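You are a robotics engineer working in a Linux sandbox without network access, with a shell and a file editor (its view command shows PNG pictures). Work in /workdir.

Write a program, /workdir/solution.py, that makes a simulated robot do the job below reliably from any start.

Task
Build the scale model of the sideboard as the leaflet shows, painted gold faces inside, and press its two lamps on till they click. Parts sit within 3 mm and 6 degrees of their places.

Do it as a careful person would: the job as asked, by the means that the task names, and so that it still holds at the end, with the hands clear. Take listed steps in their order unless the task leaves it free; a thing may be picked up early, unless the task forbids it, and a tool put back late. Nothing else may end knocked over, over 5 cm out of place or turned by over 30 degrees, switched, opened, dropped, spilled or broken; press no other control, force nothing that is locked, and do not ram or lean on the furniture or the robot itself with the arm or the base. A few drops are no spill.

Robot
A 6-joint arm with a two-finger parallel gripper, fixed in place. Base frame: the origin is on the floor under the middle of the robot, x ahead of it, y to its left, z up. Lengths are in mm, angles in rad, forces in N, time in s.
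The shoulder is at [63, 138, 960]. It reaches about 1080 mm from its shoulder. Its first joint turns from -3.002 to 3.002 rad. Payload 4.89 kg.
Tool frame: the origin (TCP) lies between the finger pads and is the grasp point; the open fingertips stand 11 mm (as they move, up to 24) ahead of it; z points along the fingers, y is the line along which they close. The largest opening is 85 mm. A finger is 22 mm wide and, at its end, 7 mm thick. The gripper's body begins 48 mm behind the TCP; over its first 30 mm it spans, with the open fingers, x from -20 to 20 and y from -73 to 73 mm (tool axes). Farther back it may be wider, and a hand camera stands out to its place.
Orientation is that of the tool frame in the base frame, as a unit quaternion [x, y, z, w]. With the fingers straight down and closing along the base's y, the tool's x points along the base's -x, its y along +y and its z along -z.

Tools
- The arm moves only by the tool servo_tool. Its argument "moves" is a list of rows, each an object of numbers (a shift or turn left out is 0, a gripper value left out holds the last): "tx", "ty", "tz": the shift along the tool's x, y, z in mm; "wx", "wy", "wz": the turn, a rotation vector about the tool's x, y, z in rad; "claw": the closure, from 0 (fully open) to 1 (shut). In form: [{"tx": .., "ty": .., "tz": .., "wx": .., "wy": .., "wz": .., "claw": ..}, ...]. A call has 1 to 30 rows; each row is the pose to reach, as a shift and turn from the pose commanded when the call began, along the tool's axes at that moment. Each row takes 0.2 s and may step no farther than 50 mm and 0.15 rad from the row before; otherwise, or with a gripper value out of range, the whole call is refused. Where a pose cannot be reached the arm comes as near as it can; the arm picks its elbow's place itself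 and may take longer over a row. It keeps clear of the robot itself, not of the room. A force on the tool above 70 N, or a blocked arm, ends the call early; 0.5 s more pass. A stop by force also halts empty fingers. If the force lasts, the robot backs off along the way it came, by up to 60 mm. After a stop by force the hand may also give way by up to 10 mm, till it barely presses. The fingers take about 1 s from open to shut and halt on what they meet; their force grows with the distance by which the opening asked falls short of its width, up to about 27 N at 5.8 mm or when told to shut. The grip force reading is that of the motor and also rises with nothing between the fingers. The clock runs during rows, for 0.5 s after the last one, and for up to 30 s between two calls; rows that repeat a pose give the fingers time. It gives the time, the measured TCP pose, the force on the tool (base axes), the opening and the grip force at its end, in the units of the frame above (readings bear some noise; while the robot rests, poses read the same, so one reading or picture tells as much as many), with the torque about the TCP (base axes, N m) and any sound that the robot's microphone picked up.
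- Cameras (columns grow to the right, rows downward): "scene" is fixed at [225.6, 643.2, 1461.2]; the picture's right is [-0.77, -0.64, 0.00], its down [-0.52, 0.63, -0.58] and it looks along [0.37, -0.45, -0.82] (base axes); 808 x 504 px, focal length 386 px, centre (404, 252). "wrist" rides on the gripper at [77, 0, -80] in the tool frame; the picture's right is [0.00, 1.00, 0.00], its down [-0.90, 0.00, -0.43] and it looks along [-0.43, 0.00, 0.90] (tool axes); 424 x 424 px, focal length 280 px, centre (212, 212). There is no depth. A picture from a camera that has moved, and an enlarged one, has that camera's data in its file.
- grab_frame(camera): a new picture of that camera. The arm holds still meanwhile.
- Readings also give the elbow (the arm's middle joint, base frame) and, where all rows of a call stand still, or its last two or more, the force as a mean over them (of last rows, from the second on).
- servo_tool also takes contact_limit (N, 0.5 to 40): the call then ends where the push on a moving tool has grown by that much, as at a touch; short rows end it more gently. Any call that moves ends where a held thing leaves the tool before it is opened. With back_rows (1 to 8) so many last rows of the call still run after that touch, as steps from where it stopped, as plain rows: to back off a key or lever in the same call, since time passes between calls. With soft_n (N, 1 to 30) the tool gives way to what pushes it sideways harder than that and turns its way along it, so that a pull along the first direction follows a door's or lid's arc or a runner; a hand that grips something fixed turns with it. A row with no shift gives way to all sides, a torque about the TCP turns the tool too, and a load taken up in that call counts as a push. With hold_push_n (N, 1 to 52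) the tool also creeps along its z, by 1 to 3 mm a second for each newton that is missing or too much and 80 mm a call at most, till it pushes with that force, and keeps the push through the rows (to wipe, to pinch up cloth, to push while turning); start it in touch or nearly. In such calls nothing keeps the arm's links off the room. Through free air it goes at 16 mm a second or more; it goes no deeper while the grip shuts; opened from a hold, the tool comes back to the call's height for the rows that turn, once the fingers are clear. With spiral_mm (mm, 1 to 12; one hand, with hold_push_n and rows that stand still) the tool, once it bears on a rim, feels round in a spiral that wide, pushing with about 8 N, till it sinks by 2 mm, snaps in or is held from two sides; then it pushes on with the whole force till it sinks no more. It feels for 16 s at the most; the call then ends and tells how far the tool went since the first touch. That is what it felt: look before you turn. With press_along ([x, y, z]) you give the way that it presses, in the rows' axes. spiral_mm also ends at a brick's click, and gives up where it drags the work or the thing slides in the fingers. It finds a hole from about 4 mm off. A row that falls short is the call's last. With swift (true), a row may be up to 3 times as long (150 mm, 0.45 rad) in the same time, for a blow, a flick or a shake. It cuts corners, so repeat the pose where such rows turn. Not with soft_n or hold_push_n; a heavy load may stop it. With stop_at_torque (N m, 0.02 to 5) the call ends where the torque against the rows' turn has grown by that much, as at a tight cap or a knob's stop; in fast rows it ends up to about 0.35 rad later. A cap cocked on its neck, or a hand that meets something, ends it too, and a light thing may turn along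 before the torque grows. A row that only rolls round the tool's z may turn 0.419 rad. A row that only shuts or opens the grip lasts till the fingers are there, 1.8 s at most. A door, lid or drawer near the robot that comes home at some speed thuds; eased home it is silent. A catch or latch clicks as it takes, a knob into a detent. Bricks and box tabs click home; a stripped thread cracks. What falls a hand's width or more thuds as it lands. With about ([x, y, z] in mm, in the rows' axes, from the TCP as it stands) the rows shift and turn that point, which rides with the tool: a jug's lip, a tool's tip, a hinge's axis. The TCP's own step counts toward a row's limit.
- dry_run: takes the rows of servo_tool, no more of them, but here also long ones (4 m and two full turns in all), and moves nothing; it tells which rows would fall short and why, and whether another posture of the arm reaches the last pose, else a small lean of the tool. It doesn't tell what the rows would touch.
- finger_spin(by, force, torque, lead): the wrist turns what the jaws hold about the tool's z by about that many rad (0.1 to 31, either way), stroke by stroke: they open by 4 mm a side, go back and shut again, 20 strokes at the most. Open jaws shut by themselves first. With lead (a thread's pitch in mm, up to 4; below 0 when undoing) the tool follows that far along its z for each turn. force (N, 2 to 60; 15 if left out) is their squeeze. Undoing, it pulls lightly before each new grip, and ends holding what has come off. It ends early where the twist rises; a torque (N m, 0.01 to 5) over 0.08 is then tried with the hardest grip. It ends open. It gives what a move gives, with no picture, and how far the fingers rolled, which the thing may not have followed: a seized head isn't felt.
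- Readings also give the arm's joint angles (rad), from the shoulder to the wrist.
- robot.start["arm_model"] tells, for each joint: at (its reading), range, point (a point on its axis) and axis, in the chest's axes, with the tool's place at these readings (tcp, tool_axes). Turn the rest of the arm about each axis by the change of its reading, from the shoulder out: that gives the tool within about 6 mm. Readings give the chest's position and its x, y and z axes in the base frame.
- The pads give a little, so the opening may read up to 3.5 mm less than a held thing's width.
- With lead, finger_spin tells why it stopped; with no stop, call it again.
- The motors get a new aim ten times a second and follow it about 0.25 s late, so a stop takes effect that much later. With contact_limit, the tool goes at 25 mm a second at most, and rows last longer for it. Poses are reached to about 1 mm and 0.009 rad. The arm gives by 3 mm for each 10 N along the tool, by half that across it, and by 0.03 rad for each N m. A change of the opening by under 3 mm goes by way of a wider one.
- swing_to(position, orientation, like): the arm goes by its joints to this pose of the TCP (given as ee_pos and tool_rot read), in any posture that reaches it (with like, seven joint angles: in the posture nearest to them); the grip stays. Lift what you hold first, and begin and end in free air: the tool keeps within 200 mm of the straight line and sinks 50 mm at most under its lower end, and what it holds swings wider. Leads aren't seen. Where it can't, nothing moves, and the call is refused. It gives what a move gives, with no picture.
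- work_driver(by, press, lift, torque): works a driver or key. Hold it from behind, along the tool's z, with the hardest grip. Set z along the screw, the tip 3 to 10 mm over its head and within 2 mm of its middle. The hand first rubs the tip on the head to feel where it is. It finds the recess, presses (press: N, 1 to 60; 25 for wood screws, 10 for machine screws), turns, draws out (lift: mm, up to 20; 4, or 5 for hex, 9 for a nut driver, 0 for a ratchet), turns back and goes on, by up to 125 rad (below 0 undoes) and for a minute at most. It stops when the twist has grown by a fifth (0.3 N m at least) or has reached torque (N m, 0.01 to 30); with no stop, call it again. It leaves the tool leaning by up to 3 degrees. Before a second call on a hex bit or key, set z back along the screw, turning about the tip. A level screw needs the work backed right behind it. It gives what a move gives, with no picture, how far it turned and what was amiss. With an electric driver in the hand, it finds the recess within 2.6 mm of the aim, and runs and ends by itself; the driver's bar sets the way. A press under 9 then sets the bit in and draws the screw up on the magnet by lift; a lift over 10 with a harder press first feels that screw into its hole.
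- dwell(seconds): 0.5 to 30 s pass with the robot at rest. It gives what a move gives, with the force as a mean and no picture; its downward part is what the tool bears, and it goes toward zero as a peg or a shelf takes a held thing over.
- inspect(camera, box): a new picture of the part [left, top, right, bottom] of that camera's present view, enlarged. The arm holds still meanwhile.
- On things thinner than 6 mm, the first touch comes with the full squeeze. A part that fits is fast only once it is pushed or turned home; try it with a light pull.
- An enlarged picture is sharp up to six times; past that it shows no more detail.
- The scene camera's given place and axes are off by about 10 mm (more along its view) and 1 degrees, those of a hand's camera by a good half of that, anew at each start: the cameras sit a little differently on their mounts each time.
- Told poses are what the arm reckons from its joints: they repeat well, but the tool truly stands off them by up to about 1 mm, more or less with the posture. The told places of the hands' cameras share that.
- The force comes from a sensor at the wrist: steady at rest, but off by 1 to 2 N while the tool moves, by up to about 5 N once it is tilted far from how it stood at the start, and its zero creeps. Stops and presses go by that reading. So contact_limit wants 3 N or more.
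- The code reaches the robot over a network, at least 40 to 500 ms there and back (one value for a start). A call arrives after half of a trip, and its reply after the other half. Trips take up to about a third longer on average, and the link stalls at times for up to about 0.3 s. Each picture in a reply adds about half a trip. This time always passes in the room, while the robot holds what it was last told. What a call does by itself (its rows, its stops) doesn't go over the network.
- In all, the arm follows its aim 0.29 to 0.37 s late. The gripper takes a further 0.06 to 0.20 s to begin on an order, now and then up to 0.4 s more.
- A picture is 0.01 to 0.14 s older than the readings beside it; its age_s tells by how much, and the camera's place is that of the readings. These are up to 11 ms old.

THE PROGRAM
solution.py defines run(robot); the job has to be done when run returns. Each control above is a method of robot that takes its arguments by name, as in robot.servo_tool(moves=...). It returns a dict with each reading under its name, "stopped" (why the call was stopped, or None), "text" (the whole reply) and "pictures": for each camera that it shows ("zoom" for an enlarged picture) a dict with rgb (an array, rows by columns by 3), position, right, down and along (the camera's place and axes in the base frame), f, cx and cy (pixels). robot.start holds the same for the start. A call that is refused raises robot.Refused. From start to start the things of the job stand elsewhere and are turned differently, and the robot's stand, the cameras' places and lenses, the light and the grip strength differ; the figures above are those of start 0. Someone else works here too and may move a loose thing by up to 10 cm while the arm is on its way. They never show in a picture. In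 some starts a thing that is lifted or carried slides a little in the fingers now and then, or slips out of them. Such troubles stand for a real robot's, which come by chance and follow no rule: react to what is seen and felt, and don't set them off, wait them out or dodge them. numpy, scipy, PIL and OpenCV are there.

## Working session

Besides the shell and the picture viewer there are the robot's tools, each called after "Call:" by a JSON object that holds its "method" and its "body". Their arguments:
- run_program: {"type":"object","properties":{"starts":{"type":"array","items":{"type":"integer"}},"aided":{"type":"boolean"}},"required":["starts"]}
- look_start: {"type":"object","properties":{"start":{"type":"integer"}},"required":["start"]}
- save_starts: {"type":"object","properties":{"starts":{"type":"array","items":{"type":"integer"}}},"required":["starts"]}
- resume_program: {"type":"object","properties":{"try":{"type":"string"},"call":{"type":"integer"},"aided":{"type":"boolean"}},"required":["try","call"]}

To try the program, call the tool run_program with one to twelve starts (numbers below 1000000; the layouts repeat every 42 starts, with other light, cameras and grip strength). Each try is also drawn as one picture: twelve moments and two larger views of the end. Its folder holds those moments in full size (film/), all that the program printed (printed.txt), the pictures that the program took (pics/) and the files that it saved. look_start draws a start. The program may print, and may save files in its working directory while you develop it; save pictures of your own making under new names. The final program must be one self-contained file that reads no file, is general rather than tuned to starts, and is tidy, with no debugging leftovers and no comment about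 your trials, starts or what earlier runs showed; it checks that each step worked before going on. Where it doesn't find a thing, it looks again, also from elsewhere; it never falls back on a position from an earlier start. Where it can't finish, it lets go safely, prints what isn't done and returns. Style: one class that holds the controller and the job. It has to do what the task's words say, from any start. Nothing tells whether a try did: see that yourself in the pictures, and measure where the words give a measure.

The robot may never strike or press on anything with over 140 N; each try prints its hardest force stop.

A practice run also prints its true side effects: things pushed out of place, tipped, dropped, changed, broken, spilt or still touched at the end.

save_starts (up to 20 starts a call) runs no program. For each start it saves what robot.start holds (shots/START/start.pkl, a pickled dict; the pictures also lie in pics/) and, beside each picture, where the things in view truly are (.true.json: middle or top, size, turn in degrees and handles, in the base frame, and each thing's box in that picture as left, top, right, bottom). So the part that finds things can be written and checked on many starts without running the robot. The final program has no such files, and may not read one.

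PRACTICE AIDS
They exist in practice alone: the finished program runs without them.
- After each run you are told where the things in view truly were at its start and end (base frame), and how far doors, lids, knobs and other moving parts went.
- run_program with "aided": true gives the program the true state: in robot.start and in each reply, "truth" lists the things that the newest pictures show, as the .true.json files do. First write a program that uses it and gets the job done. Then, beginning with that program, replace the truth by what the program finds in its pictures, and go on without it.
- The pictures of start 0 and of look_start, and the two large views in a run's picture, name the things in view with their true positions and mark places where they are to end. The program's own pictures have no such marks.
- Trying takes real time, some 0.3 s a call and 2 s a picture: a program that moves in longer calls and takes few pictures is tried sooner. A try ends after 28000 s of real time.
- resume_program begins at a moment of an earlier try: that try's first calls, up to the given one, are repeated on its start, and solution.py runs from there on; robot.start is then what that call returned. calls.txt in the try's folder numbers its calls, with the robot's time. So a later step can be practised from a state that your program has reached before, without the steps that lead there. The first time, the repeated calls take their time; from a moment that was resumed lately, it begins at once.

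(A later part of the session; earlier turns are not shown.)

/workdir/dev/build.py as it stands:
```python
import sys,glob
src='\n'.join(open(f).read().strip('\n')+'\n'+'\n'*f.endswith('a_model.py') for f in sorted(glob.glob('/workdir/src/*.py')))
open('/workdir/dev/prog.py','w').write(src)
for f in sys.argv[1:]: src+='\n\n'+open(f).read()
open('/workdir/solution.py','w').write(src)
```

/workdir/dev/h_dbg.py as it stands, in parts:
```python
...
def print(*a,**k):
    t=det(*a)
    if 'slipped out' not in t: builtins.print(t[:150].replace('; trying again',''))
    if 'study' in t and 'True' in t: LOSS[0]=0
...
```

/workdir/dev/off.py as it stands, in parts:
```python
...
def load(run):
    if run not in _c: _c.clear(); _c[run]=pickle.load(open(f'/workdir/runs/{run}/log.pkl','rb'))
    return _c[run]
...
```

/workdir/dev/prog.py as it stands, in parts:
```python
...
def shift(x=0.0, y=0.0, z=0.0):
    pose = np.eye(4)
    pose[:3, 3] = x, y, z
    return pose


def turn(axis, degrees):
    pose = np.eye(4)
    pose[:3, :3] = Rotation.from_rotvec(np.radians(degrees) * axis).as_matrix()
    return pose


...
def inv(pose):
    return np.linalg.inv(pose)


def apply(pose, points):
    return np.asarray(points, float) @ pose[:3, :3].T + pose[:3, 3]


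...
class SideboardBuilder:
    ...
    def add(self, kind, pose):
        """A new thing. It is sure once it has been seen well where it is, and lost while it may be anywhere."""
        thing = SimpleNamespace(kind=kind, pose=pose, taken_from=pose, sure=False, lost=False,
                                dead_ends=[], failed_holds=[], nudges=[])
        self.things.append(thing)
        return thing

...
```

```bash
cd /workdir; python3 dev/build.py; cd dev; cat > t30.py <<'E'
from off import *
import glob,os,sys
for run in sorted(os.path.basename(p) for g in sys.argv[1:] for p in glob.glob('../runs/'+g)):
    d=load(run); L=d['log']
    if len(L[-1]['state']['things'])<5: continue
    rows=[]; last={}
    for l in L:
        if len(l['state']['things'])<5 or not l['truth']: continue
        B=l['state']['things'][1][1]
        for t in l['truth']:
            if 'shelf' in t['name']:
                c=apply(inv(B),t['centre'])
                if abs(c[2]-80.5)<3 and abs(c[1])<10 and abs(c[0])<80:
                    k=int(c[0]>0); e=np.r_[c-[62.7*(2*k-1),0,80.5],(t['yaw']+45+90)%180-90]
                    last.setdefault(k,[e,e])[1]=e
    print(run,*[f'{a} -> {b} |' for a,b in (last[k] for k in sorted(last))])
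E
python3 t30.py '038_*' '039_*' '045_*'; grep -A12 "^shelf #" ../runs/045_start101/detail.txt | head -40
```

```text
038_start84 [-1.  -0.7 -0.2  0. ] -> [-1.  -1.4 -0.2  0. ] | [-1.2 -0.1  0.8  0. ] -> [-2.   0.   0.8  0. ] |
038_start85 [ 0.2 -0.2 -0.1  0. ] -> [-0.3 -0.9 -0.1  0. ] | [-2.2  1.1  0.9  0. ] -> [-1.3  0.3  0.9  0. ] |
038_start86 [-0.4  0.1 -0.3  0. ] -> [ 0.3  1.3 -0.3  0. ] | [-0.6 -0.1 -0.3  0. ] -> [-0.6  0.1 -0.3  0. ] |
038_start87 [-0.2 -0.7  0.8  0. ] -> [-0.3  0.8  0.8  1. ] | [0.2 0.3 0.8 0. ] -> [0.2 1.7 0.8 0. ] |
038_start95 [0.3 1.4 0.6 0. ] -> [0.3 1.4 0.6 0. ] | [-1.4  0.6  1.6  0. ] -> [-0.6  1.3  0.6  0. ] |
039_start88 [ 1.  -1.8 -0.5  0. ] -> [ 0.3 -1.2 -0.5  0. ] | [ 0.8 -1.5 -0.5  0. ] -> [ 0.8 -3.  -0.5  1. ] |
039_start89 [-0.6  0.3 -0.2  0. ] -> [-0.7  0.  -0.2  0. ] | [-0.9 -0.4 -0.2  0. ] -> [-0.2  0.  -0.2  0. ] |
039_start90 [-0.4  0.1  0.1  0. ] -> [-0.3 -1.8  0.1  1. ] | [-1.4 -0.2  1.1  0. ] -> [-0.6 -1.1  0.1  1. ] |
039_start91 [-1.1  1.4  0.4  0. ] -> [-0.5  0.8  0.4  0. ] | [-1.5  1.1  1.4  0. ] -> [-0.8  0.2  0.4  0. ] |
039_start93 [-0.6 -1.  -0.2  1. ] -> [-0.5 -1.3 -0.2  1. ] | [-1.6 -1.3 -0.2  0. ] -> [-0.7  0.5 -0.2  1. ] |
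039_start94 [-2.4 -0.1 -0.   0. ] -> [-1.5 -1.1 -0.   0. ] | [-1.1  0.9 -0.   0. ] -> [-1.   0.9 -0.   1. ] |
045_start101 [-0.6  1.1 -0.3  0. ] -> [ 0.2  3.2 -0.3  0. ] | [-2.3  1.2  0.7  0. ] -> [-0.8  2.6 -0.3  0. ] |
045_start102 [-1.8 -0.8  0.2  0. ] -> [-1.8 -0.9  0.2  0. ] | [-2.1 -0.7  1.2  0. ] -> [-2.  -0.7  1.2  0. ] |
045_start103 [-0.9  1.1 -0.5  0. ] -> [-0.1  0.6 -0.4  0. ] | [-0.5  1.3  0.5  0. ] -> [-0.3  1.4 -0.4  0. ] |
045_start134 [-1.1  0.1 -0.1  0. ] -> [-2.   1.  -0.1  0. ] | [-0.6  0.3 -0.1  0. ] -> [-1.5  1.  -0.1  0. ] |
045_start96 [-1.4  1.4 -0.6  0. ] -> [-1.2  1.4 -0.6  0. ] | [-0.1  0.9 -0.6  0. ] -> [-0.1  0.7 -0.6  0. ] |
045_start98 [-1.4  0.3  0.7  0. ] -> [-1.3  0.4  0.7  0. ] | [-2.3  0.2  1.7  0. ] -> [-0.8  0.3  0.8  0. ] |
shelf #132 (45, ([0. , 0. , 15.5]), (-1.0), -9.8, 'base')
 pre v50 0.65 [245.3 -34.5 14.4 -91.4 0.1]
 pre v51 0.68 [245.6 -34.6 14.4 -91.4 0.1]
 grasp v52 #141 0.74 [0.3 -0.2 0.1] true-est [-2.5 0. 1.3] tilt 0/0
 grasp v53 #145 0.81 [0.4 -0.3 0.1] true-est [-1.4 0.7 0.7] tilt 18/18
 base v54 True 0.81 [-0. 0. 0.]
 grasp v55 #148 0.77 [0.4 -0.1 -0.1] true-est [-0.9 0.9 1.4] tilt 18/18
 home shelf #153 True [-0.2 0.2 -0.8 0.1 -0.1 -0.1]
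 base v56 True 0.77 [0. -0.4 -0.]
 touch #162 -0.1 [0.7, -0.3, 1.3]
 touch #165 0.1 [0.4, -0.9, 0.7]
 felt shelf True
 seated shelf v56 True [0.8, 0.87] [0. 0. 0.] true-est [-0.7 1.4 -0.3] tilt 0/0 t 385.5
shelf #166 (45, ([0. , 0. , 15.5]), (-1.0), -9.8, 'base')
 pre v57 0.79 [331.4 -41.5 13.4 -84.9 0.2]
 pre v58 0.73 [332.2 -41.6 13.4 -84.9 0.2]
 grasp v59 #173 0.73 [-0.3 0.1 0.1] true-est [-2.9 0.4 2.3] tilt 0/0
 grasp v60 #176 0.74 [-0.1 -0.6 0.3] true-est [-1.8 0.8 1.6] tilt 18/18
 base v61 True 0.77 [-0. 0.1 -0.]
 grasp v62 #179 0.76 [-0.1 -0.5 0.3] true-est [-1.9 0.5 1.6] tilt 18/18
 home shelf #184 True [-0. 0.1 -0.1 0.1 0.1 -0.2]
 base v63 True 0.75 [-0. 0.2 -0.]
 touch #193 0.2 [0.8, 0.0, 1.3]
 touch #196 -0.0 [0.6, 0.3, 1.6]
 felt shelf True
 seated shelf v63 True [0.82, 0.89] [0. 0. 0.] true-est [-1.6 0.3 0.7] tilt 0/0 t 445.5
```

```bash
cd /workdir/dev; cat > t30.py <<'E'
from off import *
import glob,os,sys
R=turn(Z,-45)
def exact(c):
    p=apply(inv(R),c); q=np.array([np.round((p[0]-10.2)/50)*50+10.2,np.round((p[1]-45)/50)*50+45,740.]); 
    return R@shift(*q),np.abs(apply(R,q)-c)[:2].max()
for run in sorted(os.path.basename(p) for g in sys.argv[1:] for p in glob.glob('../runs/'+g)):
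    d=load(run); L=d['log']
    if len(L[-1]['state']['things'])<5: continue
    hist={0:[],1:[]}; off=0
    for l in L:
        for t in l['truth'] or []:
            if 'base' in t['name']: B,off=exact(np.array(t['centre']))
        if len(l['state']['things'])<5 or not l['truth']: continue
        for t in l['truth']:
            if 'shelf' in t['name']:
                c=apply(inv(B),t['centre'])
                if abs(c[2]-80.5)<3 and abs(c[1])<10 and abs(c[0])<80:
                    k=int(c[0]>0); e=(c-[62.7*(2*k-1),0,80.5])[:2].round(1)
                    held=l['state']['things'][l['state']['held'][0]][0] if l['state']['held'] else ''
                    if not hist[k] or np.abs(hist[k][-1][1]-e).max()>0.2: hist[k].append((l['n'],e,held))
    print(run,'base off %.1f'%off,*[' '.join(f'{n}{e}' for n,e,h in hist[k])+' |' for k in (0,1)])
E
python3 t30.py '038_*' '039_*' '045_*'; grep  "seated" ../runs/045_start101/detail.txt | cut -c1-40 | tr '\n' ';'
```

```text
038_start84 base off 1.1 79[-0.6 -0.4] 99[ 0.1 -1.1] 104[-0.6 -1.8] | 88[-0.9  0.3] 99[-1.6 -0.4] |
038_start85 base off 0.2 48[ 0.3 -1.3] 55[-0.4 -0.6] 56[ 0.3 -1.3] 127[-0.4 -2. ] | 55[-2.1  0.1] 56[-0.7  0.1] 64[-1.4 -0.6] |
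038_start86 base off 0.2 50[-0.1  0.6] 90[0.6 1.3] | 59[-0.4 -0.1] 90[-1.1 -0.8] 91[-0.4 -0.1] |
038_start87 base off 0.4 56[-0.6 -0.8] 90[-0.6  0.6] | 63[-0.2  0.6] 90[-0.9  1.3] 107[-0.2  2. ] |
038_start95 base off 0.4 51[ 0.1 -0.2] | 59[-1.6 -0.9] 60[-0.9 -0.2] |
039_start88 base off 1.8 63[-1.3 -0.6] 64[-0.6  0.1] 97[-2.   0.1] 124[-1.3 -0.6] 201[-2.   0.1] 212[-0.6  0.1] 224[-2.   0.1] | 70[-1.6  0.1] 97[-0.9 -2. ] 124[-1.6 -2.7] 160[-1.6 -1.3] 212[-0.9 -0.6] 224[-1.6 -1.3] |
039_start89 base off 0.2 50[-0.8 -0.1] | 57[-1.1 -0.8] 58[-0.4 -0.1] |
039_start90 base off 0.2 49[-0.1 -0.9] 67[-0.8 -1.6] 124[ 0.6 -1.6] 134[-0.1 -2.3] | 59[-1.1  0.5] 67[-0.4 -0.2] |
039_start91 base off 0.3 68[-1.2  0.8] 75[-0.5  0.1] 76[0.2 0.8] 84[-0.5  0.1] | 75[-1.5  0.1] 84[-0.8 -0.6] 132[-1.5  0.1] 145[-0.8 -0.6] |
039_start93 base off 0.3 48[-0.2 -0.3] 109[-0.2  1.1] 111[-0.2 -0.3] | 56[-1.2 -0.3] 109[-1.2  1.1] 110[-0.5  1.8] |
039_start94 base off 0.4 61[-1.  -0.4] 79[-0.3 -1.1] | 71[0.1 1.7] 79[-0.6  1. ] 115[0.1 1.7] |
045_start101 base off 0.2 56[-0.4  0.8] 94[0.3 2.9] 96[1.  2.2] | 63[-2.1  0.1] 64[-1.4 -0.6] 94[-0.7  0.1] 96[0.  0.8] |
045_start102 base off 0.4 79[-1.  -0.9] | 86[-1.3 -0.2] |
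045_start103 base off 0.5 60[-1.5  0.1] 68[-0.8  0.8] 76[-0.1  0.1] 127[-0.8  0.8] 138[-0.1  0.1] 150[-0.8  0.8] 152[-0.8 -0.6] | 67[-1.1  0.1] |
045_start134 base off 0.3 58[-0.5  0.1] 59[-1.2  0.8] 65[-0.5  0.1] 66[-1.2  0.8] | 65[-0.1  0.1] 89[-0.8  0.8] |
045_start96 base off 0.4 49[-1.7  1.2] | 58[-0.6  0.5] |
045_start98 base off 0.4 65[-1.3 -0.2] 75[-0.6  0.5] 148[-1.3 -0.2] | 74[-2.3 -0.2] 75[-0.9 -0.2] |
 seated divider v34 True [0.67, 0.68] [0; seated end panel v41 True [0.69, 0.72] ; seated end panel v49 True [0.74, 0.74] ; seated shelf v56 True [0.8, 0.87] [0. 0; seated shelf v63 True [0.82, 0.89] [0. ; seated back panel v71 True [0.7, 0.7] [; seated left door v79 True [0.79, 0.81] ; seated left door v87 True [0.77, 0.79] ; seated right door v97 True [0.74, 0.74]; seated right door v107 True [0.79, 0.8]; seated top v117 True [0.59, 0.58] [0.3 ; seated lamp v128 True [0.7, 0.7] [0. 0.; seated lamp v136 True [0.65, 0.65] [0. ;
```

```bash
cd /workdir; grep -A22 "seated left door v87" runs/045_start101/detail.txt; cd dev; python3 - <<'E'
from off import *
L=load('045_start101')['log']
R=turn(Z,-45); B=R@shift(210.2,695,740)
for l in L[89:98]:
    print(l['n'],[(t['name'][6:12],apply(inv(B),t['centre']).round(1).tolist(),t['yaw'],t['tilt']) for t in l['truth'] if ('divider' in t['name'] or 'right-hand' in t['name'] or 'shelf' in t['name']) and abs(apply(inv(B),t['centre'])[0])<140])
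E
```

```text
 seated left door v87 True [0.77, 0.79] [0.4 -0. 0.8] true-est [-0.2 0.7 0.2] tilt 0/1 t 551.7
right door #263 (5, ([0. , 0. , 64.4]), (-1.0), 0.0, 'base')
 pre v88 0.72 [-241.1 108.5 15.9 0.1 0.1]
 pre v89 0.79 [-240.7 108.3 15.9 -0. 0.1]
 grasp v90 #271 0.59 [-0.3 0. 0.] true-est [-1.1 0.7 0.3] tilt 0/0
 grasp v91 #274 0.63 [-0.3 -0.1 0.] true-est [-0.2 1. 0.9] tilt 0/0
 base v92 True 0.81 [0.2 -0.1 0.]
 grasp v93 #277 0.60 [-0.3 -0.2 0.] true-est [-0.8 1.3 0.5] tilt 0/0
 grasp v94 #279 0.68 [-0.3 0. 0.] true-est [-1. 1.2 0.8] tilt 1/1
 grasp v95 #281 0.64 [-0.3 0.2 0.] true-est [-1.2 0.6 1.] tilt 1/1
 grasp v96 #283 0.59 [-0.3 0.2 0.] true-est [-0.5 0.4 0.9] tilt 0/1
 #285 it sank and bears again, or is held from two sides; the commanded pose is now the w=4.8 
 home right door #285 True [0.5 0.1 -0. 2. -0.6 0.8]
 base v97 True 0.52 [-0. 0. 0.]
 seated right door v97 True [0.74, 0.74] [0.2 0.1 0.9] true-est [-0.1 0. 0.1] tilt 0/1 t 601.5
right door #290 (5, ([0. , 0. , 64.4]), (-1.0), 0.0, 'base')
 pre v98 0.82 [-370.8 27.7 15.9 -0.1 0.]
 pre v99 0.75 [-370.4 28.1 15.9 -0.1 0.]
 grasp v100 #298 0.60 [-0.2 0.7 -0.3] true-est [-0.5 0.6 0.3] tilt 0/0
 grasp v101 #301 0.69 [-0.2 0.2 -0.3] true-est [-0.4 0.8 -0.4] tilt 0/0
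 base v102 True 0.76 [0. 0.2 0.]
 grasp v103 #304 0.71 [-0.2 0.1 -0.3] true-est [-0.7 1.7 -0.7] tilt 0/0
 grasp v104 #306 0.70 [-0.2 0.1 -0.3] true-est [-0.7 1.1 -0.5] tilt 0/0
90 [('divide', [-0.2, 0.1, 78.0], -135.0, 1), ('shelf', [-63.1, 0.8, 80.0], 135.0, 0), ('shelf', [61.3, -0.6, 81.0], 135.0, 0)]
91 [('divide', [-0.2, 0.1, 78.0], -135.0, 1), ('shelf', [-63.1, 0.8, 80.0], 135.0, 0), ('shelf', [61.3, -0.6, 81.0], 135.0, 0), ('hand m', [-31.3, -35.3, 125.0], -45.0, 0)]
92 [('divide', [-0.2, 0.1, 78.0], -135.0, 1), ('shelf', [-63.1, 0.8, 80.0], 135.0, 0), ('shelf', [61.3, -0.6, 81.0], 135.0, 0), ('hand m', [-31.3, -35.3, 125.0], -45.0, 0)]
93 [('divide', [-0.2, 0.1, 78.0], -135.0, 1), ('shelf', [-63.1, 0.8, 80.0], 135.0, 0), ('shelf', [61.3, -0.6, 81.0], 135.0, 0), ('hand m', [-32.7, -35.3, 95.0], -45.0, 0)]
94 [('divide', [-0.2, 0.1, 78.0], -135.0, 0), ('shelf', [-62.4, 2.9, 82.0], 134.0, 5), ('shelf', [62.0, 0.1, 80.0], 135.0, 0), ('hand m', [-33.4, -30.3, 94.0], -45.0, 1)]
95 [('divide', [-0.2, 0.1, 78.0], -135.0, 0), ('shelf', [-62.4, 2.9, 83.0], 134.0, 6), ('shelf', [62.0, 0.1, 80.0], 135.0, 0), ('hand m', [-33.4, -30.3, 94.0], -45.0, 1)]
96 [('divide', [0.5, 0.8, 79.0], -134.0, 2), ('shelf', [-61.7, 2.2, 81.0], 135.0, 2), ('shelf', [62.7, 0.8, 81.0], 135.0, 1), ('hand m', [-31.3, -26.8, 96.0], -46.0, 0)]
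97 [('divide', [0.5, 0.8, 78.0], -135.0, 0), ('shelf', [-61.7, 2.2, 80.0], 135.0, 0), ('shelf', [62.7, 0.8, 80.0], 135.0, 0), ('hand m', [-32.0, -28.9, 78.0], -45.0, 0)]
98 [('divide', [0.5, 0.8, 78.0], -135.0, 0), ('shelf', [-61.7, 2.2, 80.0], 135.0, 0), ('shelf', [62.7, 0.8, 80.0], 135.0, 0), ('hand m', [-32.0, -28.9, 78.0], -45.0, 0)]
```

```bash
cd /workdir/dev; cat > t31.py <<'E'
from off import *
import glob,os,sys
for run in sorted(os.path.basename(p) for g in sys.argv[1:] for p in glob.glob('../runs/'+g)):
    try: L=load(run)['log']
    except Exception: continue
    seen={}; out=[]
    for l in L:
        held=l['state']['things'][l['state']['held'][0]][0] if l['state']['held'] else ''
        for t in l['truth'] or []:
            c=np.array(t['centre']); k=seen.setdefault(t['name'],[])
            if c[2]<790 or t['name']=='leaflet':
                if not any(np.linalg.norm(c-p)<6 for p in k):
                    k.append(c)
                    if l['n']>22 and not held: out.append((l['n'],t['name'],c.astype(int).tolist()))
    print(run,out[:6])
print(sorted(seen))
E
python3 t31.py '038_*' '039_*' '045_*' '036_*' '037_*'
```

```text
036_start56 []
036_start57 [(23, 'model divider', [652, 291, 753]), (95, 'left-hand model door', [404, 436, 756]), (124, 'left-hand model door', [541, 576, 771])]
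036_start58 [(25, 'model divider', [274, 639, 747]), (31, 'model divider', [301, 659, 747]), (59, 'model end panel', [691, 469, 750]), (71, 'model end panel', [784, 94, 745]), (128, 'left-hand model door', [357, 595, 751]), (128, 'model lamp', [211, 446, 22])]
036_start60 []
037_start54 []
037_start56 [(35, 'model divider', [926, 34, 747])]
037_start59 [(26, 'model divider', [892, -104, 747]), (30, 'green marble block', [1290, -329, 747])]
037_start60 [(30, 'model divider', [309, 675, 747])]
037_start61 [(25, 'model divider', [821, -1, 747])]
037_start92 [(25, 'model divider', [782, 101, 747]), (29, 'green marble block', [1149, -187, 747])]
038_start84 [(25, 'model divider', [349, 564, 747])]
038_start85 []
038_start86 []
038_start87 [(25, 'model divider', [821, -72, 747])]
038_start94 []
038_start95 []
039_start88 [(27, 'model divider', [315, 562, 747]), (74, 'long model panel', [657, 434, 758]), (81, 'long model panel', [666, 463, 755]), (84, 'long model panel', [671, 480, 758]), (97, 'long model panel', [654, 485, 758])]
039_start89 []
039_start90 []
039_start91 [(25, 'model divider', [782, 102, 747]), (29, 'green marble block', [1149, -187, 747]), (46, 'model end panel', [745, 328, 761])]
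039_start93 []
039_start94 [(26, 'model divider', [821, 69, 747])]
045_start101 [(25, 'model divider', [892, -103, 747]), (29, 'green marble block', [1290, -329, 747])]
045_start102 [(29, 'model divider', [308, 674, 747]), (35, 'model divider', [296, 644, 747]), (47, 'model divider', [281, 670, 747])]
045_start103 [(26, 'model divider', [822, -2, 747])]
045_start134 [(25, 'model divider', [783, 100, 747]), (29, 'green marble block', [1149, -187, 747])]
045_start96 []
045_start98 [(30, 'model divider', [927, 34, 747])]
['leaflet', 'left-hand model door', 'long model panel', 'model base', 'model divider', 'model end panel', 'model lamp', 'model shelf', 'model top', 'right-hand model door']
```

```bash
cd /workdir/dev; cat > t31.py <<'E'
from off import *
import glob,os,sys
N={'model end panel':2,'model shelf':2,'model lamp':2,'left-hand model door':2,'right-hand model door':2}
n=0;starts=set()
for run in sorted(os.path.basename(p) for g in sys.argv[1:] for p in glob.glob('../runs/'+g)):
    try: d=load(run); L=d['log']
    except Exception: continue
    if not L or L[0]['n']!=1 or not L[0].get('truth'): continue
    seen={}; tr=d['start'].get('truth'); tr=tr.get('things',[]) if isinstance(tr,dict) else tr or []
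    starts.add(run.split('start')[1])
    for T in [tr]+[l['truth'] for l in L if l['n']<=22 and not l['state']['held']]:
        for t in T or []:
            c=np.array(t['centre']); k=seen.setdefault(t['name'],[])
            if not any(np.linalg.norm(c-p)<6 for p in k): k.append(c)
    out={k:[p.astype(int).tolist() for p in v] for k,v in seen.items() if len(v)>N.get(k,1)}
    if out: print(run,out)
print(len(starts),sorted(map(int,starts)))
E
python3 t31.py '02*' '03*' '045_*'; du -sh ../runs; df -h /workdir | tail -1
```

```text
022_start7 {'model divider': [[757, 445, 747], [761, 455, 747], [760, 467, 747]]}
025_start14 {'model divider': [[1026, 222, 747], [1005, 184, 747]]}
025_start18 {'model divider': [[725, 653, 747], [740, 657, 747]]}
029_start47 {'model divider': [[839, 106, 748], [811, 45, 747]]}
032_start50 {'model divider': [[823, 227, 747], [809, 184, 747]]}
036_start60 {'model divider': [[725, 653, 747], [680, 696, 747]]}
037_start56 {'model divider': [[1026, 222, 747], [1005, 185, 747]]}
037_start60 {'model divider': [[725, 653, 747], [679, 695, 747]]}
045_start102 {'model divider': [[725, 653, 747], [683, 694, 747]]}
045_start98 {'model divider': [[1026, 222, 747], [1005, 184, 747]]}
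57 [0, 1, 2, 3, 4, 5, 7, 8, 9, 10, 11, 12, 13, 14, 15, 16, 17, 18, 19, 42, 43, 44, 45, 46, 47, 48, 49, 50, 51, 52, 53, 54, 55, 56, 57, 58, 59, 60, 61, 84, 85, 86, 87, 88, 89, 90, 91, 92, 93, 94, 95, 96, 98, 101, 102, 103, 134]
9.7G	../runs
/dev/vda        252G   12G   70G  14% /
```

```bash
cd /workdir
rm -rf runs/00[1-9]_* runs/01[3-9]_*/film runs/02[1-9]_*/pics runs/03[0-7]_*/pics; python3 dev/build.py dev/h_dbg.py
```

```text
(no output)
```

Call:
{"method": "run_program", "body": {"starts": [126,127,128,129,130,131,132,133,135,136,137,138], "aided": true}}

```text
start 126: the program ran to its end; ended at 742 s after 386 calls; force stops 0; side effects: none; picture: runs/046_start126/film.png
truly, at the start (base frame, mm): model end panel middle [861.0, 313.0, 782.0], turned 45.0 degrees; model end panel middle [949.0, 224.0, 782.0], turned -135.0 degrees; model divider middle [813.0, 355.0, 747.0], turned -136.0 degrees; model shelf middle [786.0, 212.0, 757.0], turned 41.0 degrees; model shelf middle [849.0, 148.0, 757.0], turned 45.0 degrees; long model panel middle [732.0, 506.0, 782.0], turned -45.0 degrees; left-hand model door middle [470.0, 625.0, 782.0], turned -45.0 degrees; left-hand model door middle [480.0, 728.0, 782.0], turned -45.0 degrees; right-hand model door middle [399.0, 696.0, 782.0], turned -45.0 degrees; right-hand model door middle [547.0, 660.0, 782.0], turned -45.0 degrees; model top middle [586.0, 254.0, 751.0], turned -45.0 degrees; model lamp middle [390.0, 470.0, 784.0], turned 8.0 degrees; model lamp middle [455.0, 518.0, 784.0], turned 138.0 degrees
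truly, at the end (base frame, mm): model end panel middle [553.0, 501.0, 818.0], turned -135.0 degrees; long model panel middle [659.0, 433.0, 818.0], turned -45.0 degrees; left-hand model door middle [551.0, 462.0, 818.0], turned -45.0 degrees; left-hand model door middle [642.0, 371.0, 818.0], turned -45.0 degrees; right-hand model door middle [688.0, 325.0, 818.0], turned -45.0 degrees; right-hand model door middle [597.0, 416.0, 818.0], turned -45.0 degrees; model top middle [641.0, 413.0, 856.0], turned -45.0 degrees; model lamp middle [576.0, 479.0, 904.0], turned -18.0 degrees; model lamp middle [706.0, 348.0, 904.0], turned 124.0 degrees; model base middle [640.0, 414.0, 766.0], turned -45.0 degrees
 top [1.4 1.] [0.87, 0.76]
The sideboard is built.
JUDGE 1.0 0.1 1.1 0.9 0.9 0.5 0.8 0.7 0.7 0.8 1.5 1.3 1.1
t 741.8 cpu 112 calls 386 pics 137

start 127: the program ran to its end; ended at 957 s after 396 calls; force stops 0; side effects: none; picture: runs/046_start127/film.png
truly, at the start (base frame, mm): model end panel middle [861.0, 242.0, 782.0], turned 45.0 degrees; model end panel middle [949.0, 154.0, 782.0], turned -135.0 degrees; model divider middle [678.0, 70.0, 747.0], turned 27.0 degrees; model shelf middle [789.0, 138.0, 757.0], turned 45.0 degrees; model shelf middle [858.0, 79.0, 757.0], turned 45.0 degrees; long model panel middle [732.0, 435.0, 782.0], turned -45.0 degrees; left-hand model door middle [470.0, 554.0, 782.0], turned -45.0 degrees; left-hand model door middle [480.0, 657.0, 782.0], turned -45.0 degrees; right-hand model door middle [399.0, 625.0, 782.0], turned -45.0 degrees; right-hand model door middle [547.0, 590.0, 782.0], turned -45.0 degrees; model top middle [548.0, 218.0, 751.0], turned -39.0 degrees; model lamp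 middle [544.0, 659.0, 784.0], turned -84.0 degrees; model lamp middle [342.0, 587.0, 784.0], turned -67.0 degrees
truly, at the end (base frame, mm): model end panel middle [553.0, 430.0, 818.0], turned -135.0 degrees; long model panel middle [659.0, 361.0, 818.0], turned -45.0 degrees; left-hand model door middle [552.0, 391.0, 818.0], turned -45.0 degrees; left-hand model door middle [642.0, 299.0, 818.0], turned -45.0 degrees; right-hand model door middle [687.0, 254.0, 818.0], turned -46.0 degrees; right-hand model door middle [597.0, 345.0, 818.0], turned -45.0 degrees; model top middle [640.0, 343.0, 856.0], turned -45.0 degrees; model lamp middle [704.0, 278.0, 904.0], turned -97.0 degrees; model lamp middle [575.0, 408.0, 904.0], turned -155.0 degrees; model base middle [640.0, 342.0, 766.0], turned -45.0 degrees
 LOST #52 divider w49.0 at [114. -95. 126.]
 study v29 divider True 0.70 [118.2 -87.2 11.3 99. 98.8] true-est [0.4 0. 0.7] tilt 98/99
 top [0.8 1.2] [0.86, 0.74]
The sideboard is built.
JUDGE 0.0 1.1 1.4 1.8 1.6 0.5 1.0 0.7 0.4 1.0 1.1 1.5 0.9
t 956.4 cpu 144 calls 396 pics 142

start 128: the program ran to its end; ended at 862 s after 431 calls; force stops 0; side effects: none; picture: runs/046_start128/film.png
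truly, at the start (base frame, mm): model end panel middle [755.0, 278.0, 782.0], turned 45.0 degrees; model end panel middle [843.0, 189.0, 782.0], turned -135.0 degrees; model divider middle [707.0, 301.0, 758.0], turned 36.0 degrees; model shelf middle [680.0, 181.0, 757.0], turned 45.0 degrees; model shelf middle [743.0, 112.0, 757.0], turned 48.0 degrees; long model panel middle [626.0, 470.0, 782.0], turned -45.0 degrees; left-hand model door middle [363.0, 590.0, 782.0], turned -45.0 degrees; left-hand model door middle [374.0, 692.0, 782.0], turned -45.0 degrees; right-hand model door middle [293.0, 660.0, 782.0], turned -45.0 degrees; right-hand model door middle [441.0, 625.0, 782.0], turned -45.0 degrees; model top middle [400.0, 296.0, 751.0], turned -47.0 degrees; model lamp middle [349.0, 526.0, 784.0], turned 90.0 degrees; model lamp middle [543.0, 625.0, 784.0], turned -67.0 degrees; model base middle [534.0, 378.0, 766.0], turned -45.0 degrees
truly, at the end (base frame, mm): model end panel middle [447.0, 465.0, 818.0], turned -135.0 degrees; left-hand model door middle [446.0, 426.0, 818.0], turned -45.0 degrees; left-hand model door middle [536.0, 336.0, 818.0], turned -45.0 degrees; right-hand model door middle [582.0, 290.0, 818.0], turned -45.0 degrees; right-hand model door middle [491.0, 381.0, 818.0], turned -45.0 degrees; model top middle [534.0, 378.0, 856.0], turned -45.0 degrees; model lamp middle [469.0, 443.0, 904.0], turned -158.0 degrees; model lamp middle [599.0, 313.0, 904.0], turned 50.0 degrees; model base middle [534.0, 378.0, 766.0], turned -45.0 degrees
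 seated end panel v41 False [0.25, 0.16] [0.3 -0.1 1.] true-est [4. 1.5 3.2] tilt 8/1 t 256.2
 seated end panel v45 False [0.24, 0.28] [0.1 0. 0.5] true-est [3.6 0.6 3.] tilt 8/1 t 289.5
 review #166
 top [0.7 0.3] [0.88, 0.7]
The sideboard is built.
JUDGE 1.0 0.1 0.1 1.6 1.5 0.9 0.2 1.0 0.4 0.2 0.5 0.1 0.1
t 861.8 cpu 122 calls 431 pics 145

start 129: the program ran to its end; ended at 808 s after 416 calls; force stops 0; side effects: none; picture: runs/046_start129/film.png
truly, at the start (base frame, mm): model end panel middle [790.0, 242.0, 782.0], turned 45.0 degrees; model end panel middle [879.0, 154.0, 782.0], turned -135.0 degrees; model divider middle [895.0, 305.0, 747.0], turned 29.0 degrees; model shelf middle [712.0, 146.0, 757.0], turned 43.0 degrees; model shelf middle [778.0, 78.0, 757.0], turned 45.0 degrees; long model panel middle [661.0, 435.0, 782.0], turned -45.0 degrees; left-hand model door middle [399.0, 554.0, 782.0], turned -45.0 degrees; left-hand model door middle [409.0, 657.0, 782.0], turned -45.0 degrees; right-hand model door middle [328.0, 625.0, 782.0], turned -45.0 degrees; right-hand model door middle [477.0, 590.0, 782.0], turned -45.0 degrees; model top middle [451.0, 234.0, 751.0], turned -43.0 degrees; model lamp middle [313.0, 446.0, 784.0], turned 40.0 degrees; model lamp middle [523.0, 612.0, 784.0], turned 176.0 degrees; model base middle [569.0, 343.0, 766.0], turned -45.0 degrees
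truly, at the end (base frame, mm): model end panel middle [656.0, 256.0, 818.0], turned 45.0 degrees; left-hand model door middle [481.0, 391.0, 818.0], turned -45.0 degrees; left-hand model door middle [572.0, 300.0, 818.0], turned -45.0 degrees; right-hand model door middle [617.0, 254.0, 818.0], turned -45.0 degrees; right-hand model door middle [526.0, 345.0, 818.0], turned -45.0 degrees; model top middle [569.0, 344.0, 857.0], turned -45.0 degrees; model lamp middle [504.0, 409.0, 904.0], turned 21.0 degrees; model lamp middle [634.0, 279.0, 904.0], turned 132.0 degrees; model base middle [569.0, 343.0, 766.0], turned -45.0 degrees
 LOST #335 top w60 at [ -6. -160. 35.]
 study v123 top True 0.73 [ -6.2 -160.4 9.2 2. 0.6] true-est [1.1 0.5 1.1] tilt 0/1
 top [1. 0.8] [0.87, 0.74]
The sideboard is built.
JUDGE 0.0 0.1 0.1 0.9 0.9 0.9 0.2 0.4 0.7 0.8 1.8 1.1 0.9
t 808.1 cpu 145 calls 416 pics 150

start 130: the program ran to its end; ended at 884 s after 403 calls; force stops 0; side effects: none; picture: runs/046_start130/film.png
truly, at the start (base frame, mm): model end panel middle [826.0, 278.0, 782.0], turned 45.0 degrees; model end panel middle [914.0, 189.0, 782.0], turned -135.0 degrees; model shelf middle [750.0, 171.0, 757.0], turned 39.0 degrees; model shelf middle [813.0, 113.0, 757.0], turned 45.0 degrees; long model panel middle [697.0, 470.0, 782.0], turned -45.0 degrees; left-hand model door middle [434.0, 590.0, 782.0], turned -45.0 degrees; left-hand model door middle [445.0, 692.0, 782.0], turned -45.0 degrees; right-hand model door middle [363.0, 660.0, 782.0], turned -45.0 degrees; right-hand model door middle [512.0, 625.0, 782.0], turned -45.0 degrees; model top middle [473.0, 326.0, 751.0], turned -42.0 degrees; model lamp middle [305.0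, 475.0, 784.0], turned -12.0 degrees; model lamp middle [213.0, 614.0, 784.0], turned 118.0 degrees; model base middle [605.0, 378.0, 766.0], turned -45.0 degrees
truly, at the end (base frame, mm): model end panel middle [692.0, 291.0, 818.0], turned 45.0 degrees; left-hand model door middle [517.0, 426.0, 818.0], turned -45.0 degrees; left-hand model door middle [608.0, 335.0, 818.0], turned -45.0 degrees; right-hand model door middle [653.0, 290.0, 818.0], turned -45.0 degrees; right-hand model door middle [562.0, 381.0, 818.0], turned -45.0 degrees; model top middle [606.0, 378.0, 856.0], turned -45.0 degrees; model lamp middle [671.0, 313.0, 904.0], turned 96.0 degrees; model lamp middle [541.0, 443.0, 904.0], turned 97.0 degrees; model base middle [605.0, 378.0, 766.0], turned -45.0 degrees
 top [1.1 1.3] [0.86, 0.73]
The sideboard is built.
JUDGE ? 0.1 0.1 0.9 0.7 0.7 0.2 0.4 0.4 0.2 1.1 0.9 1.1
t 883.7 cpu 128 calls 403 pics 144

start 131: the program ran to its end; ended at 804 s after 394 calls; force stops 0; side effects: none; picture: runs/046_start131/film.png
truly, at the start (base frame, mm): model end panel middle [755.0, 278.0, 782.0], turned 45.0 degrees; model end panel middle [843.0, 189.0, 782.0], turned -135.0 degrees; model divider middle [839.0, 106.0, 748.0], turned -161.0 degrees; model shelf middle [679.0, 177.0, 757.0], turned 45.0 degrees; model shelf middle [742.0, 113.0, 757.0], turned 45.0 degrees; long model panel middle [626.0, 470.0, 782.0], turned -45.0 degrees; left-hand model door middle [363.0, 590.0, 782.0], turned -45.0 degrees; left-hand model door middle [374.0, 692.0, 782.0], turned -45.0 degrees; right-hand model door middle [293.0, 660.0, 782.0], turned -45.0 degrees; right-hand model door middle [441.0, 625.0, 782.0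], turned -45.0 degrees; model top middle [460.0, 254.0, 751.0], turned -40.0 degrees; model lamp middle [352.0, 788.0, 784.0], turned 109.0 degrees; model lamp middle [294.0, 553.0, 784.0], turned 158.0 degrees; model base middle [534.0, 378.0, 766.0], turned -45.0 degrees
truly, at the end (base frame, mm): model end panel middle [621.0, 291.0, 818.0], turned 45.0 degrees; left-hand model door middle [446.0, 427.0, 818.0], turned -45.0 degrees; left-hand model door middle [536.0, 335.0, 818.0], turned -45.0 degrees; right-hand model door middle [581.0, 290.0, 818.0], turned -45.0 degrees; right-hand model door middle [491.0, 381.0, 818.0], turned -45.0 degrees; model top middle [534.0, 377.0, 856.0], turned -46.0 degrees; model lamp middle [469.0, 443.0, 904.0], turned 106.0 degrees; model lamp middle [598.0, 312.0, 904.0], turned 109.0 degrees; model base middle [534.0, 378.0, 766.0], turned -45.0 degrees
 home divider #58 False [0.3 -4.2 -6.2 -0.2 0.4 2.2]
 top [0.9 -1.] [0.88, 0.7]
The sideboard is built.
JUDGE 0.0 0.1 0.1 0.9 2.2 0.7 1.0 0.7 0.4 1.0 1.1 1.4 0.1
t 803.6 cpu 108 calls 394 pics 139

start 132: the program ran to its end; ended at 1296 s after 513 calls; force stops 0; side effects: none; picture: runs/046_start132/film.png
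truly, at the start (base frame, mm): model end panel middle [861.0, 384.0, 782.0], turned 45.0 degrees; model end panel middle [949.0, 295.0, 782.0], turned -135.0 degrees; model divider middle [654.0, 268.0, 747.0], turned 126.0 degrees; model shelf middle [781.0, 288.0, 757.0], turned 44.0 degrees; model shelf middle [849.0, 219.0, 757.0], turned 45.0 degrees; long model panel middle [732.0, 576.0, 782.0], turned -45.0 degrees; left-hand model door middle [470.0, 696.0, 782.0], turned -45.0 degrees; left-hand model door middle [480.0, 798.0, 782.0], turned -45.0 degrees; right-hand model door middle [399.0, 767.0, 782.0], turned -45.0 degrees; right-hand model door middle [547.0, 731.0, 782.0], turned -45.0 degrees; model top middle [529.0, 422.0, 751.0], turned -37.0 degrees; model lamp middle [347.0, 610.0, 784.0], turned 49.0 degrees; model lamp middle [573.0, 783.0, 784.0], turned 102.0 degrees; model base middle [640.0, 484.0, 766.0], turned -45.0 degrees
truly, at the end (base frame, mm): model end panel middle [553.0, 571.0, 818.0], turned -135.0 degrees; left-hand model door middle [552.0, 533.0, 818.0], turned -45.0 degrees; left-hand model door middle [643.0, 441.0, 818.0], turned -45.0 degrees; right-hand model door middle [688.0, 396.0, 818.0], turned -45.0 degrees; right-hand model door middle [597.0, 487.0, 818.0], turned -45.0 degrees; model top middle [640.0, 485.0, 856.0], turned -45.0 degrees; model lamp middle [575.0, 551.0, 904.0], turned 50.0 degrees; model lamp middle [705.0, 420.0, 904.0], turned 87.0 degrees; model base middle [640.0, 484.0, 766.0], turned -45.0 degrees
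 LOST #252 right door w5 at [-31. -34. 106.]
 study v91 right door True 0.67 [-84.4 53.7 18.2 -0. 90.2] true-est [-0.3 0.1 -1.6] tilt 90/90
 LOST #353 right door w5 at [-288. -67. 111.]
 study v129 right door True 0.78 [-354.5 -25.9 1.8 0.3 86.8] true-est [0.5 0.8 1.8] tilt 88/87
 top [1.1 0.5] [0.87, 0.7]
The sideboard is built.
JUDGE 1.0 0.1 1.3 2.2 1.6 0.7 1.0 0.4 0.4 0.2 1.1 1.1 1.9
t 1294.9 cpu 301 calls 513 pics 185

start 133: the program ran to its end; ended at 724 s after 390 calls; force stops 0; side effects: none; picture: runs/046_start133/film.png
truly, at the start (base frame, mm): model end panel middle [719.0, 384.0, 782.0], turned 45.0 degrees; model end panel middle [808.0, 295.0, 782.0], turned -135.0 degrees; model divider middle [757.0, 445.0, 747.0], turned 57.0 degrees; model shelf middle [640.0, 278.0, 757.0], turned 44.0 degrees; model shelf middle [708.0, 224.0, 757.0], turned 50.0 degrees; long model panel middle [590.0, 576.0, 782.0], turned -45.0 degrees; left-hand model door middle [328.0, 696.0, 782.0], turned -45.0 degrees; left-hand model door middle [339.0, 798.0, 782.0], turned -45.0 degrees; right-hand model door middle [257.0, 767.0, 782.0], turned -45.0 degrees; right-hand model door middle [406.0, 731.0, 782.0], turned -45.0 degrees; model top middle [431.0, 363.0, 751.0], turned -55.0 degrees; model lamp middle [266.0, 539.0, 784.0], turned -5.0 degrees; model lamp middle [162.0, 698.0, 784.0], turned -166.0 degrees
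truly, at the end (base frame, mm): model end panel middle [412.0, 571.0, 818.0], turned -135.0 degrees; left-hand model door middle [410.0, 532.0, 818.0], turned -45.0 degrees; left-hand model door middle [501.0, 441.0, 818.0], turned -45.0 degrees; right-hand model door middle [547.0, 396.0, 818.0], turned -45.0 degrees; right-hand model door middle [456.0, 487.0, 818.0], turned -45.0 degrees; model top middle [499.0, 485.0, 857.0], turned -45.0 degrees; model lamp middle [563.0, 420.0, 904.0], turned -7.0 degrees; model lamp middle [434.0, 550.0, 904.0], turned 169.0 degrees; model base middle [499.0, 484.0, 766.0], turned -45.0 degrees
 top [1. 0.7] [0.87, 0.74]
The sideboard is built.
JUDGE 0.0 0.1 0.9 0.9 1.5 0.7 0.8 0.7 0.4 0.2 1.8 1.5 0.9
t 723.3 cpu 111 calls 390 pics 141

start 135: the program ran to its end; ended at 1705 s after 640 calls; force stops 0; side effects: none; picture: runs/046_start135/film.png
truly, at the start (base frame, mm): model end panel middle [826.0, 136.0, 782.0], turned 45.0 degrees; model end panel middle [914.0, 48.0, 782.0], turned -135.0 degrees; model divider middle [688.0, -47.0, 747.0], turned -100.0 degrees; model shelf middle [750.0, 35.0, 757.0], turned 45.0 degrees; model shelf middle [813.0, -28.0, 757.0], turned 45.0 degrees; long model panel middle [697.0, 329.0, 782.0], turned -45.0 degrees; left-hand model door middle [434.0, 448.0, 782.0], turned -45.0 degrees; left-hand model door middle [445.0, 551.0, 782.0], turned -45.0 degrees; right-hand model door middle [363.0, 519.0, 782.0], turned -45.0 degrees; right-hand model door middle [512.0, 484.0, 782.0], turned -45.0 degrees; model top middle [507.0, 157.0, 751.0], turned -50.0 degrees; model lamp middle [313.0, 400.0, 784.0], turned -173.0 degrees; model lamp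 middle [635.0, 650.0, 784.0], turned 114.0 degrees; model base middle [605.0, 237.0, 766.0], turned -45.0 degrees
truly, at the end (base frame, mm): model end panel middle [518.0, 324.0, 818.0], turned -135.0 degrees; long model panel middle [624.0, 256.0, 818.0], turned -45.0 degrees; left-hand model door middle [516.0, 285.0, 818.0], turned -45.0 degrees; left-hand model door middle [607.0, 194.0, 818.0], turned -45.0 degrees; right-hand model door middle [652.0, 149.0, 818.0], turned -45.0 degrees; right-hand model door middle [561.0, 239.0, 818.0], turned -45.0 degrees; model top middle [604.0, 237.0, 856.0], turned -45.0 degrees; model lamp middle [670.0, 172.0, 904.0], turned -64.0 degrees; model lamp middle [539.0, 301.0, 904.0], turned 114.0 degrees; model base middle [605.0, 237.0, 766.0], turned -45.0 degrees
 seated back panel v65 False [0.38, 0.49] [ 0.5 -10.4 1.4] true-est [-0. -9.3 -16.6] tilt 14/1 t 442.1
 study v68 back panel False 0.06 [ 3.6 29.5 24.4 -179.1 2.4] true-est [4.2 -8.2 0.5] tilt 14/2
 study v75 back panel False 0.18 [18.6 122.2 27. 0. 97.4] true-est [-18.2 35.5 55.7] tilt 14/97
 nudge #262
 find_model #269
 nudge #278
 study v98 back panel False 0.32 [-37. 56.3 19.4 179.4 6.1] true-est [-36.8 -28.8 -28.] tilt 90/6
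 nudge #307
 nudge #321
 study v111 back panel False 0.27 [19.8 161.9 18.5 -0.4 89.1] true-est [28.3 -0.3 -0.3] tilt 90/89
 review #465
 top [-0.6 0.6] [0.87, 0.75]
The sideboard is built.
JUDGE 0.0 0.1 0.1 0.9 0.7 0.5 0.8 0.7 1.4 1.0 1.1 0.1 1.4
t 1705.2 cpu 506 calls 640 pics 212

start 136: the program ran to its end; ended at 778 s after 400 calls; force stops 0; side effects: none; picture: runs/046_start136/film.png
truly, at the start (base frame, mm): model end panel middle [790.0, 384.0, 782.0], turned 45.0 degrees; model end panel middle [879.0, 295.0, 782.0], turned -135.0 degrees; model divider middle [872.0, 409.0, 747.0], turned 124.0 degrees; model shelf middle [714.0, 283.0, 757.0], turned 45.0 degrees; model shelf middle [777.0, 225.0, 757.0], turned 50.0 degrees; long model panel middle [661.0, 576.0, 782.0], turned -45.0 degrees; left-hand model door middle [399.0, 696.0, 782.0], turned -45.0 degrees; left-hand model door middle [409.0, 798.0, 782.0], turned -45.0 degrees; right-hand model door middle [328.0, 767.0, 782.0], turned -45.0 degrees; right-hand model door middle [477.0, 731.0, 782.0], turned -45.0 degrees; model top middle [493.0, 357.0, 751.0], turned 145.0 degrees; model lamp middle [233.0, 593.0, 784.0], turned -108.0 degrees; model lamp middle [375.0, 501.0, 784.0], turned -42.0 degrees; model base middle [569.0, 484.0, 766.0], turned -45.0 degrees
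truly, at the end (base frame, mm): model end panel middle [482.0, 571.0, 818.0], turned -135.0 degrees; left-hand model door middle [481.0, 532.0, 818.0], turned -45.0 degrees; left-hand model door middle [572.0, 441.0, 818.0], turned -45.0 degrees; right-hand model door middle [617.0, 396.0, 818.0], turned -45.0 degrees; right-hand model door middle [527.0, 487.0, 818.0], turned -45.0 degrees; model top middle [569.0, 484.0, 856.0], turned 135.0 degrees; model lamp middle [504.0, 549.0, 904.0], turned -83.0 degrees; model lamp middle [634.0, 419.0, 904.0], turned -45.0 degrees; model base middle [569.0, 484.0, 766.0], turned -45.0 degrees
 top [0.4 -0.1] [0.87, 0.72]
The sideboard is built.
JUDGE 0.0 0.1 0.1 1.6 0.7 0.7 0.2 0.4 0.9 0.2 0.5 0.1 0.1
t 778.2 cpu 122 calls 400 pics 145

start 137: the program ran to its end; ended at 734 s after 375 calls; force stops 0; side effects: none; picture: runs/046_start137/film.png
truly, at the start (base frame, mm): model end panel middle [896.0, 348.0, 782.0], turned 45.0 degrees; model end panel middle [985.0, 260.0, 782.0], turned -135.0 degrees; model divider middle [726.0, 153.0, 747.0], turned 88.0 degrees; model shelf middle [820.0, 247.0, 757.0], turned 45.0 degrees; model shelf middle [884.0, 184.0, 757.0], turned 45.0 degrees; long model panel middle [767.0, 541.0, 782.0], turned -45.0 degrees; left-hand model door middle [505.0, 660.0, 782.0], turned -45.0 degrees; left-hand model door middle [515.0, 763.0, 782.0], turned -45.0 degrees; right-hand model door middle [434.0, 731.0, 782.0], turned -45.0 degrees; right-hand model door middle [583.0, 696.0, 782.0], turned -45.0 degrees; model top middle [544.0, 393.0, 751.0], turned -29.0 degrees; model lamp middle [343.0, 706.0, 784.0], turned 171.0 degrees; model lamp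 middle [514.0, 840.0, 784.0], turned 32.0 degrees
truly, at the end (base frame, mm): model end panel middle [588.0, 536.0, 818.0], turned -135.0 degrees; long model panel middle [695.0, 469.0, 818.0], turned -45.0 degrees; left-hand model door middle [587.0, 497.0, 818.0], turned -45.0 degrees; left-hand model door middle [677.0, 406.0, 818.0], turned -45.0 degrees; right-hand model door middle [723.0, 361.0, 818.0], turned -45.0 degrees; right-hand model door middle [632.0, 452.0, 818.0], turned -45.0 degrees; model top middle [675.0, 449.0, 856.0], turned -45.0 degrees; model lamp middle [610.0, 514.0, 904.0], turned 106.0 degrees; model lamp middle [740.0, 384.0, 904.0], turned -31.0 degrees; model base middle [675.0, 449.0, 766.0], turned -45.0 degrees
 top [0.7 0.8] [0.88, 0.73]
The sideboard is built.
JUDGE 0.0 0.1 0.1 0.9 0.7 0.9 0.2 0.7 0.4 0.2 0.5 0.1 0.1
t 733.4 cpu 96 calls 375 pics 135

start 138: the program ran to its end; ended at 2139 s after 823 calls; force stops 0; side effects: none; picture: runs/046_start138/film.png
truly, at the start (base frame, mm): model end panel middle [826.0, 419.0, 782.0], turned 45.0 degrees; model end panel middle [914.0, 331.0, 782.0], turned -135.0 degrees; model divider middle [883.0, 211.0, 748.0], turned -171.0 degrees; model shelf middle [750.0, 318.0, 757.0], turned 45.0 degrees; model shelf middle [813.0, 255.0, 757.0], turned 45.0 degrees; long model panel middle [697.0, 612.0, 782.0], turned -45.0 degrees; left-hand model door middle [434.0, 731.0, 782.0], turned -45.0 degrees; left-hand model door middle [445.0, 834.0, 782.0], turned -45.0 degrees; right-hand model door middle [363.0, 802.0, 782.0], turned -45.0 degrees; right-hand model door middle [512.0, 766.0, 782.0], turned -45.0 degrees; model top middle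 [484.0, 441.0, 751.0], turned -61.0 degrees; model lamp middle [607.0, 798.0, 784.0], turned 53.0 degrees; model lamp middle [224.0, 674.0, 784.0], turned -22.0 degrees
truly, at the end (base frame, mm): model end panel middle [517.0, 607.0, 818.0], turned -135.0 degrees; model end panel middle [691.0, 433.0, 818.0], turned 45.0 degrees; model divider middle [605.0, 520.0, 818.0], turned -135.0 degrees; model shelf middle [559.0, 565.0, 820.0], turned 135.0 degrees; model shelf middle [813.0, 255.0, 757.0], turned 45.0 degrees; long model panel middle [697.0, 612.0, 782.0], turned -45.0 degrees; left-hand model door middle [434.0, 731.0, 782.0], turned -45.0 degrees; left-hand model door middle [445.0, 834.0, 782.0], turned -45.0 degrees; right-hand model door middle [363.0, 802.0, 782.0], turned -45.0 degrees; right-hand model door middle [512.0, 766.0, 782.0], turned -45.0 degrees; model top middle [484.0, 441.0, 751.0], turned -61.0 degrees; model lamp middle [607.0, 798.0, 784.0], turned 53.0 degrees; model lamp middle [224.0, 674.0, 784.0], turned -22.0 degrees; model base middle [604.0, 520.0, 766.0], turned -45.0 degrees
ed the shelf
 felt shelf False
 seated shelf v129 False [0.8, 0.84] [0. 0. 0.] true-est [-0.8 0.3 0.2] tilt 0/0 t 1028.9
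 felt shelf False
 seated shelf v133 False [0.83, 0.88] [0. 0. 0.] true-est [-0.8 0.2 0.2] tilt 0/0 t 1067.1
 felt shelf False
 seated shelf v145 False [0.91, 0.91] [0. 0. 0.] true-est [0.5 -1.3 0.2] tilt 0/0 t 1146.6
 felt shelf False
 seated shelf v149 False [0.91, 0.91] [0. -0. 0.] true-est [0.6 -1.3 0.2] tilt 0/0 t 1184.9
 felt shelf False
 seated shelf v159 False [0.88, 0.9] [0. -0. 0.] true-est [0.6 -1.2 0.2] tilt 0/0 t 1260.9
 felt shelf False
 seated shelf v163 False [0.84, 0.89] [0. 0. 0.] true-est [0.5 -1.1 0.2] tilt 0/0 t 1299.3
 felt shelf False
 seated shelf v173 False [0.23, 0.37] [0. 0. 0.] true-est [ 1.8 0.1 -11.8] tilt 13/0 t 1375.3
 felt shelf False
 seated shelf v177 False [0.23, 0.39] [0. 0. 0.] true-est [ 1.9 0.3 -11.8] tilt 13/0 t 1413.7
the fingers missed the shelf
 felt shelf False
 seated shelf v183 False [0.23, 0.4] [0. 0. 0.] true-est [ 1.9 0.1 -11.8] tilt 13/0 t 1475.9
 felt shelf False
 seated shelf v187 False [0.22, 0.38] [0. -0. 0.] true-est [ 1.9 0.3 -11.8] tilt 13/0 t 1513.9
 felt shelf False
 seated shelf v197 False [0.87, 0.88] [0. 0. 0.] true-est [1.2 -1.9 0.2] tilt 0/0 t 1594.8
 felt shelf False
 seated shelf v201 False [0.88, 0.89] [0. 0. 0.] true-est [1.2 -2. 0.2] tilt 0/0 t 1633.4
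 felt shelf False
 seated shelf v213 False [0.79, 0.89] [0. 0. 0.] true-est [-1.6 -0.7 0.2] tilt 0/0 t 1715.8
 felt shelf False
 seated shelf v217 False [0.89, 0.91] [0. -0. 0.] true-est [-1.6 -0.5 0.2] tilt 0/0 t 1754.6
 felt shelf False
 seated shelf v227 False [0.83, 0.9] [0. -0. 0.] true-est [-1.7 -0.5 0.2] tilt 0/0 t 1834.4
 felt shelf False
 seated shelf v231 False [0.81, 0.89] [0. 0. 0.] true-est [-1.7 -0.6 0.2] tilt 0/0 t 1873.0
 felt shelf False
 seated shelf v243 False [0.83, 0.9] [0. -0. 0.] true-est [-0.9 0.1 0.2] tilt 0/0 t 1955.5
 felt shelf False
 seated shelf v247 False [0.79, 0.88] [0. -0. 0.] true-est [-0.9 0.2 0.2] tilt 0/0 t 1994.3
 felt shelf False
 seated shelf v257 False [0.84, 0.9] [0. 0. 0.] true-est [-1.6 -0.7 0.3] tilt 0/0 t 2073.9
 felt shelf False
 seated shelf v261 False [0.81, 0.9] [0. -0. 0.] true-est [-1.6 -0.6 0.3] tilt 0/0 t 2112.6
Stopped: the shelf could not be put in its place. Not done: shelf, shelf, back panel, left door, left door, right door, right door, top, lamp, lamp
JUDGE 1.0 0.1 0.1 1.1 126.3 109.5 185.9 309.0 250.9 364.1 177.7 368.7 253.7
t 2138.6 cpu 561 calls 823 pics 265
```

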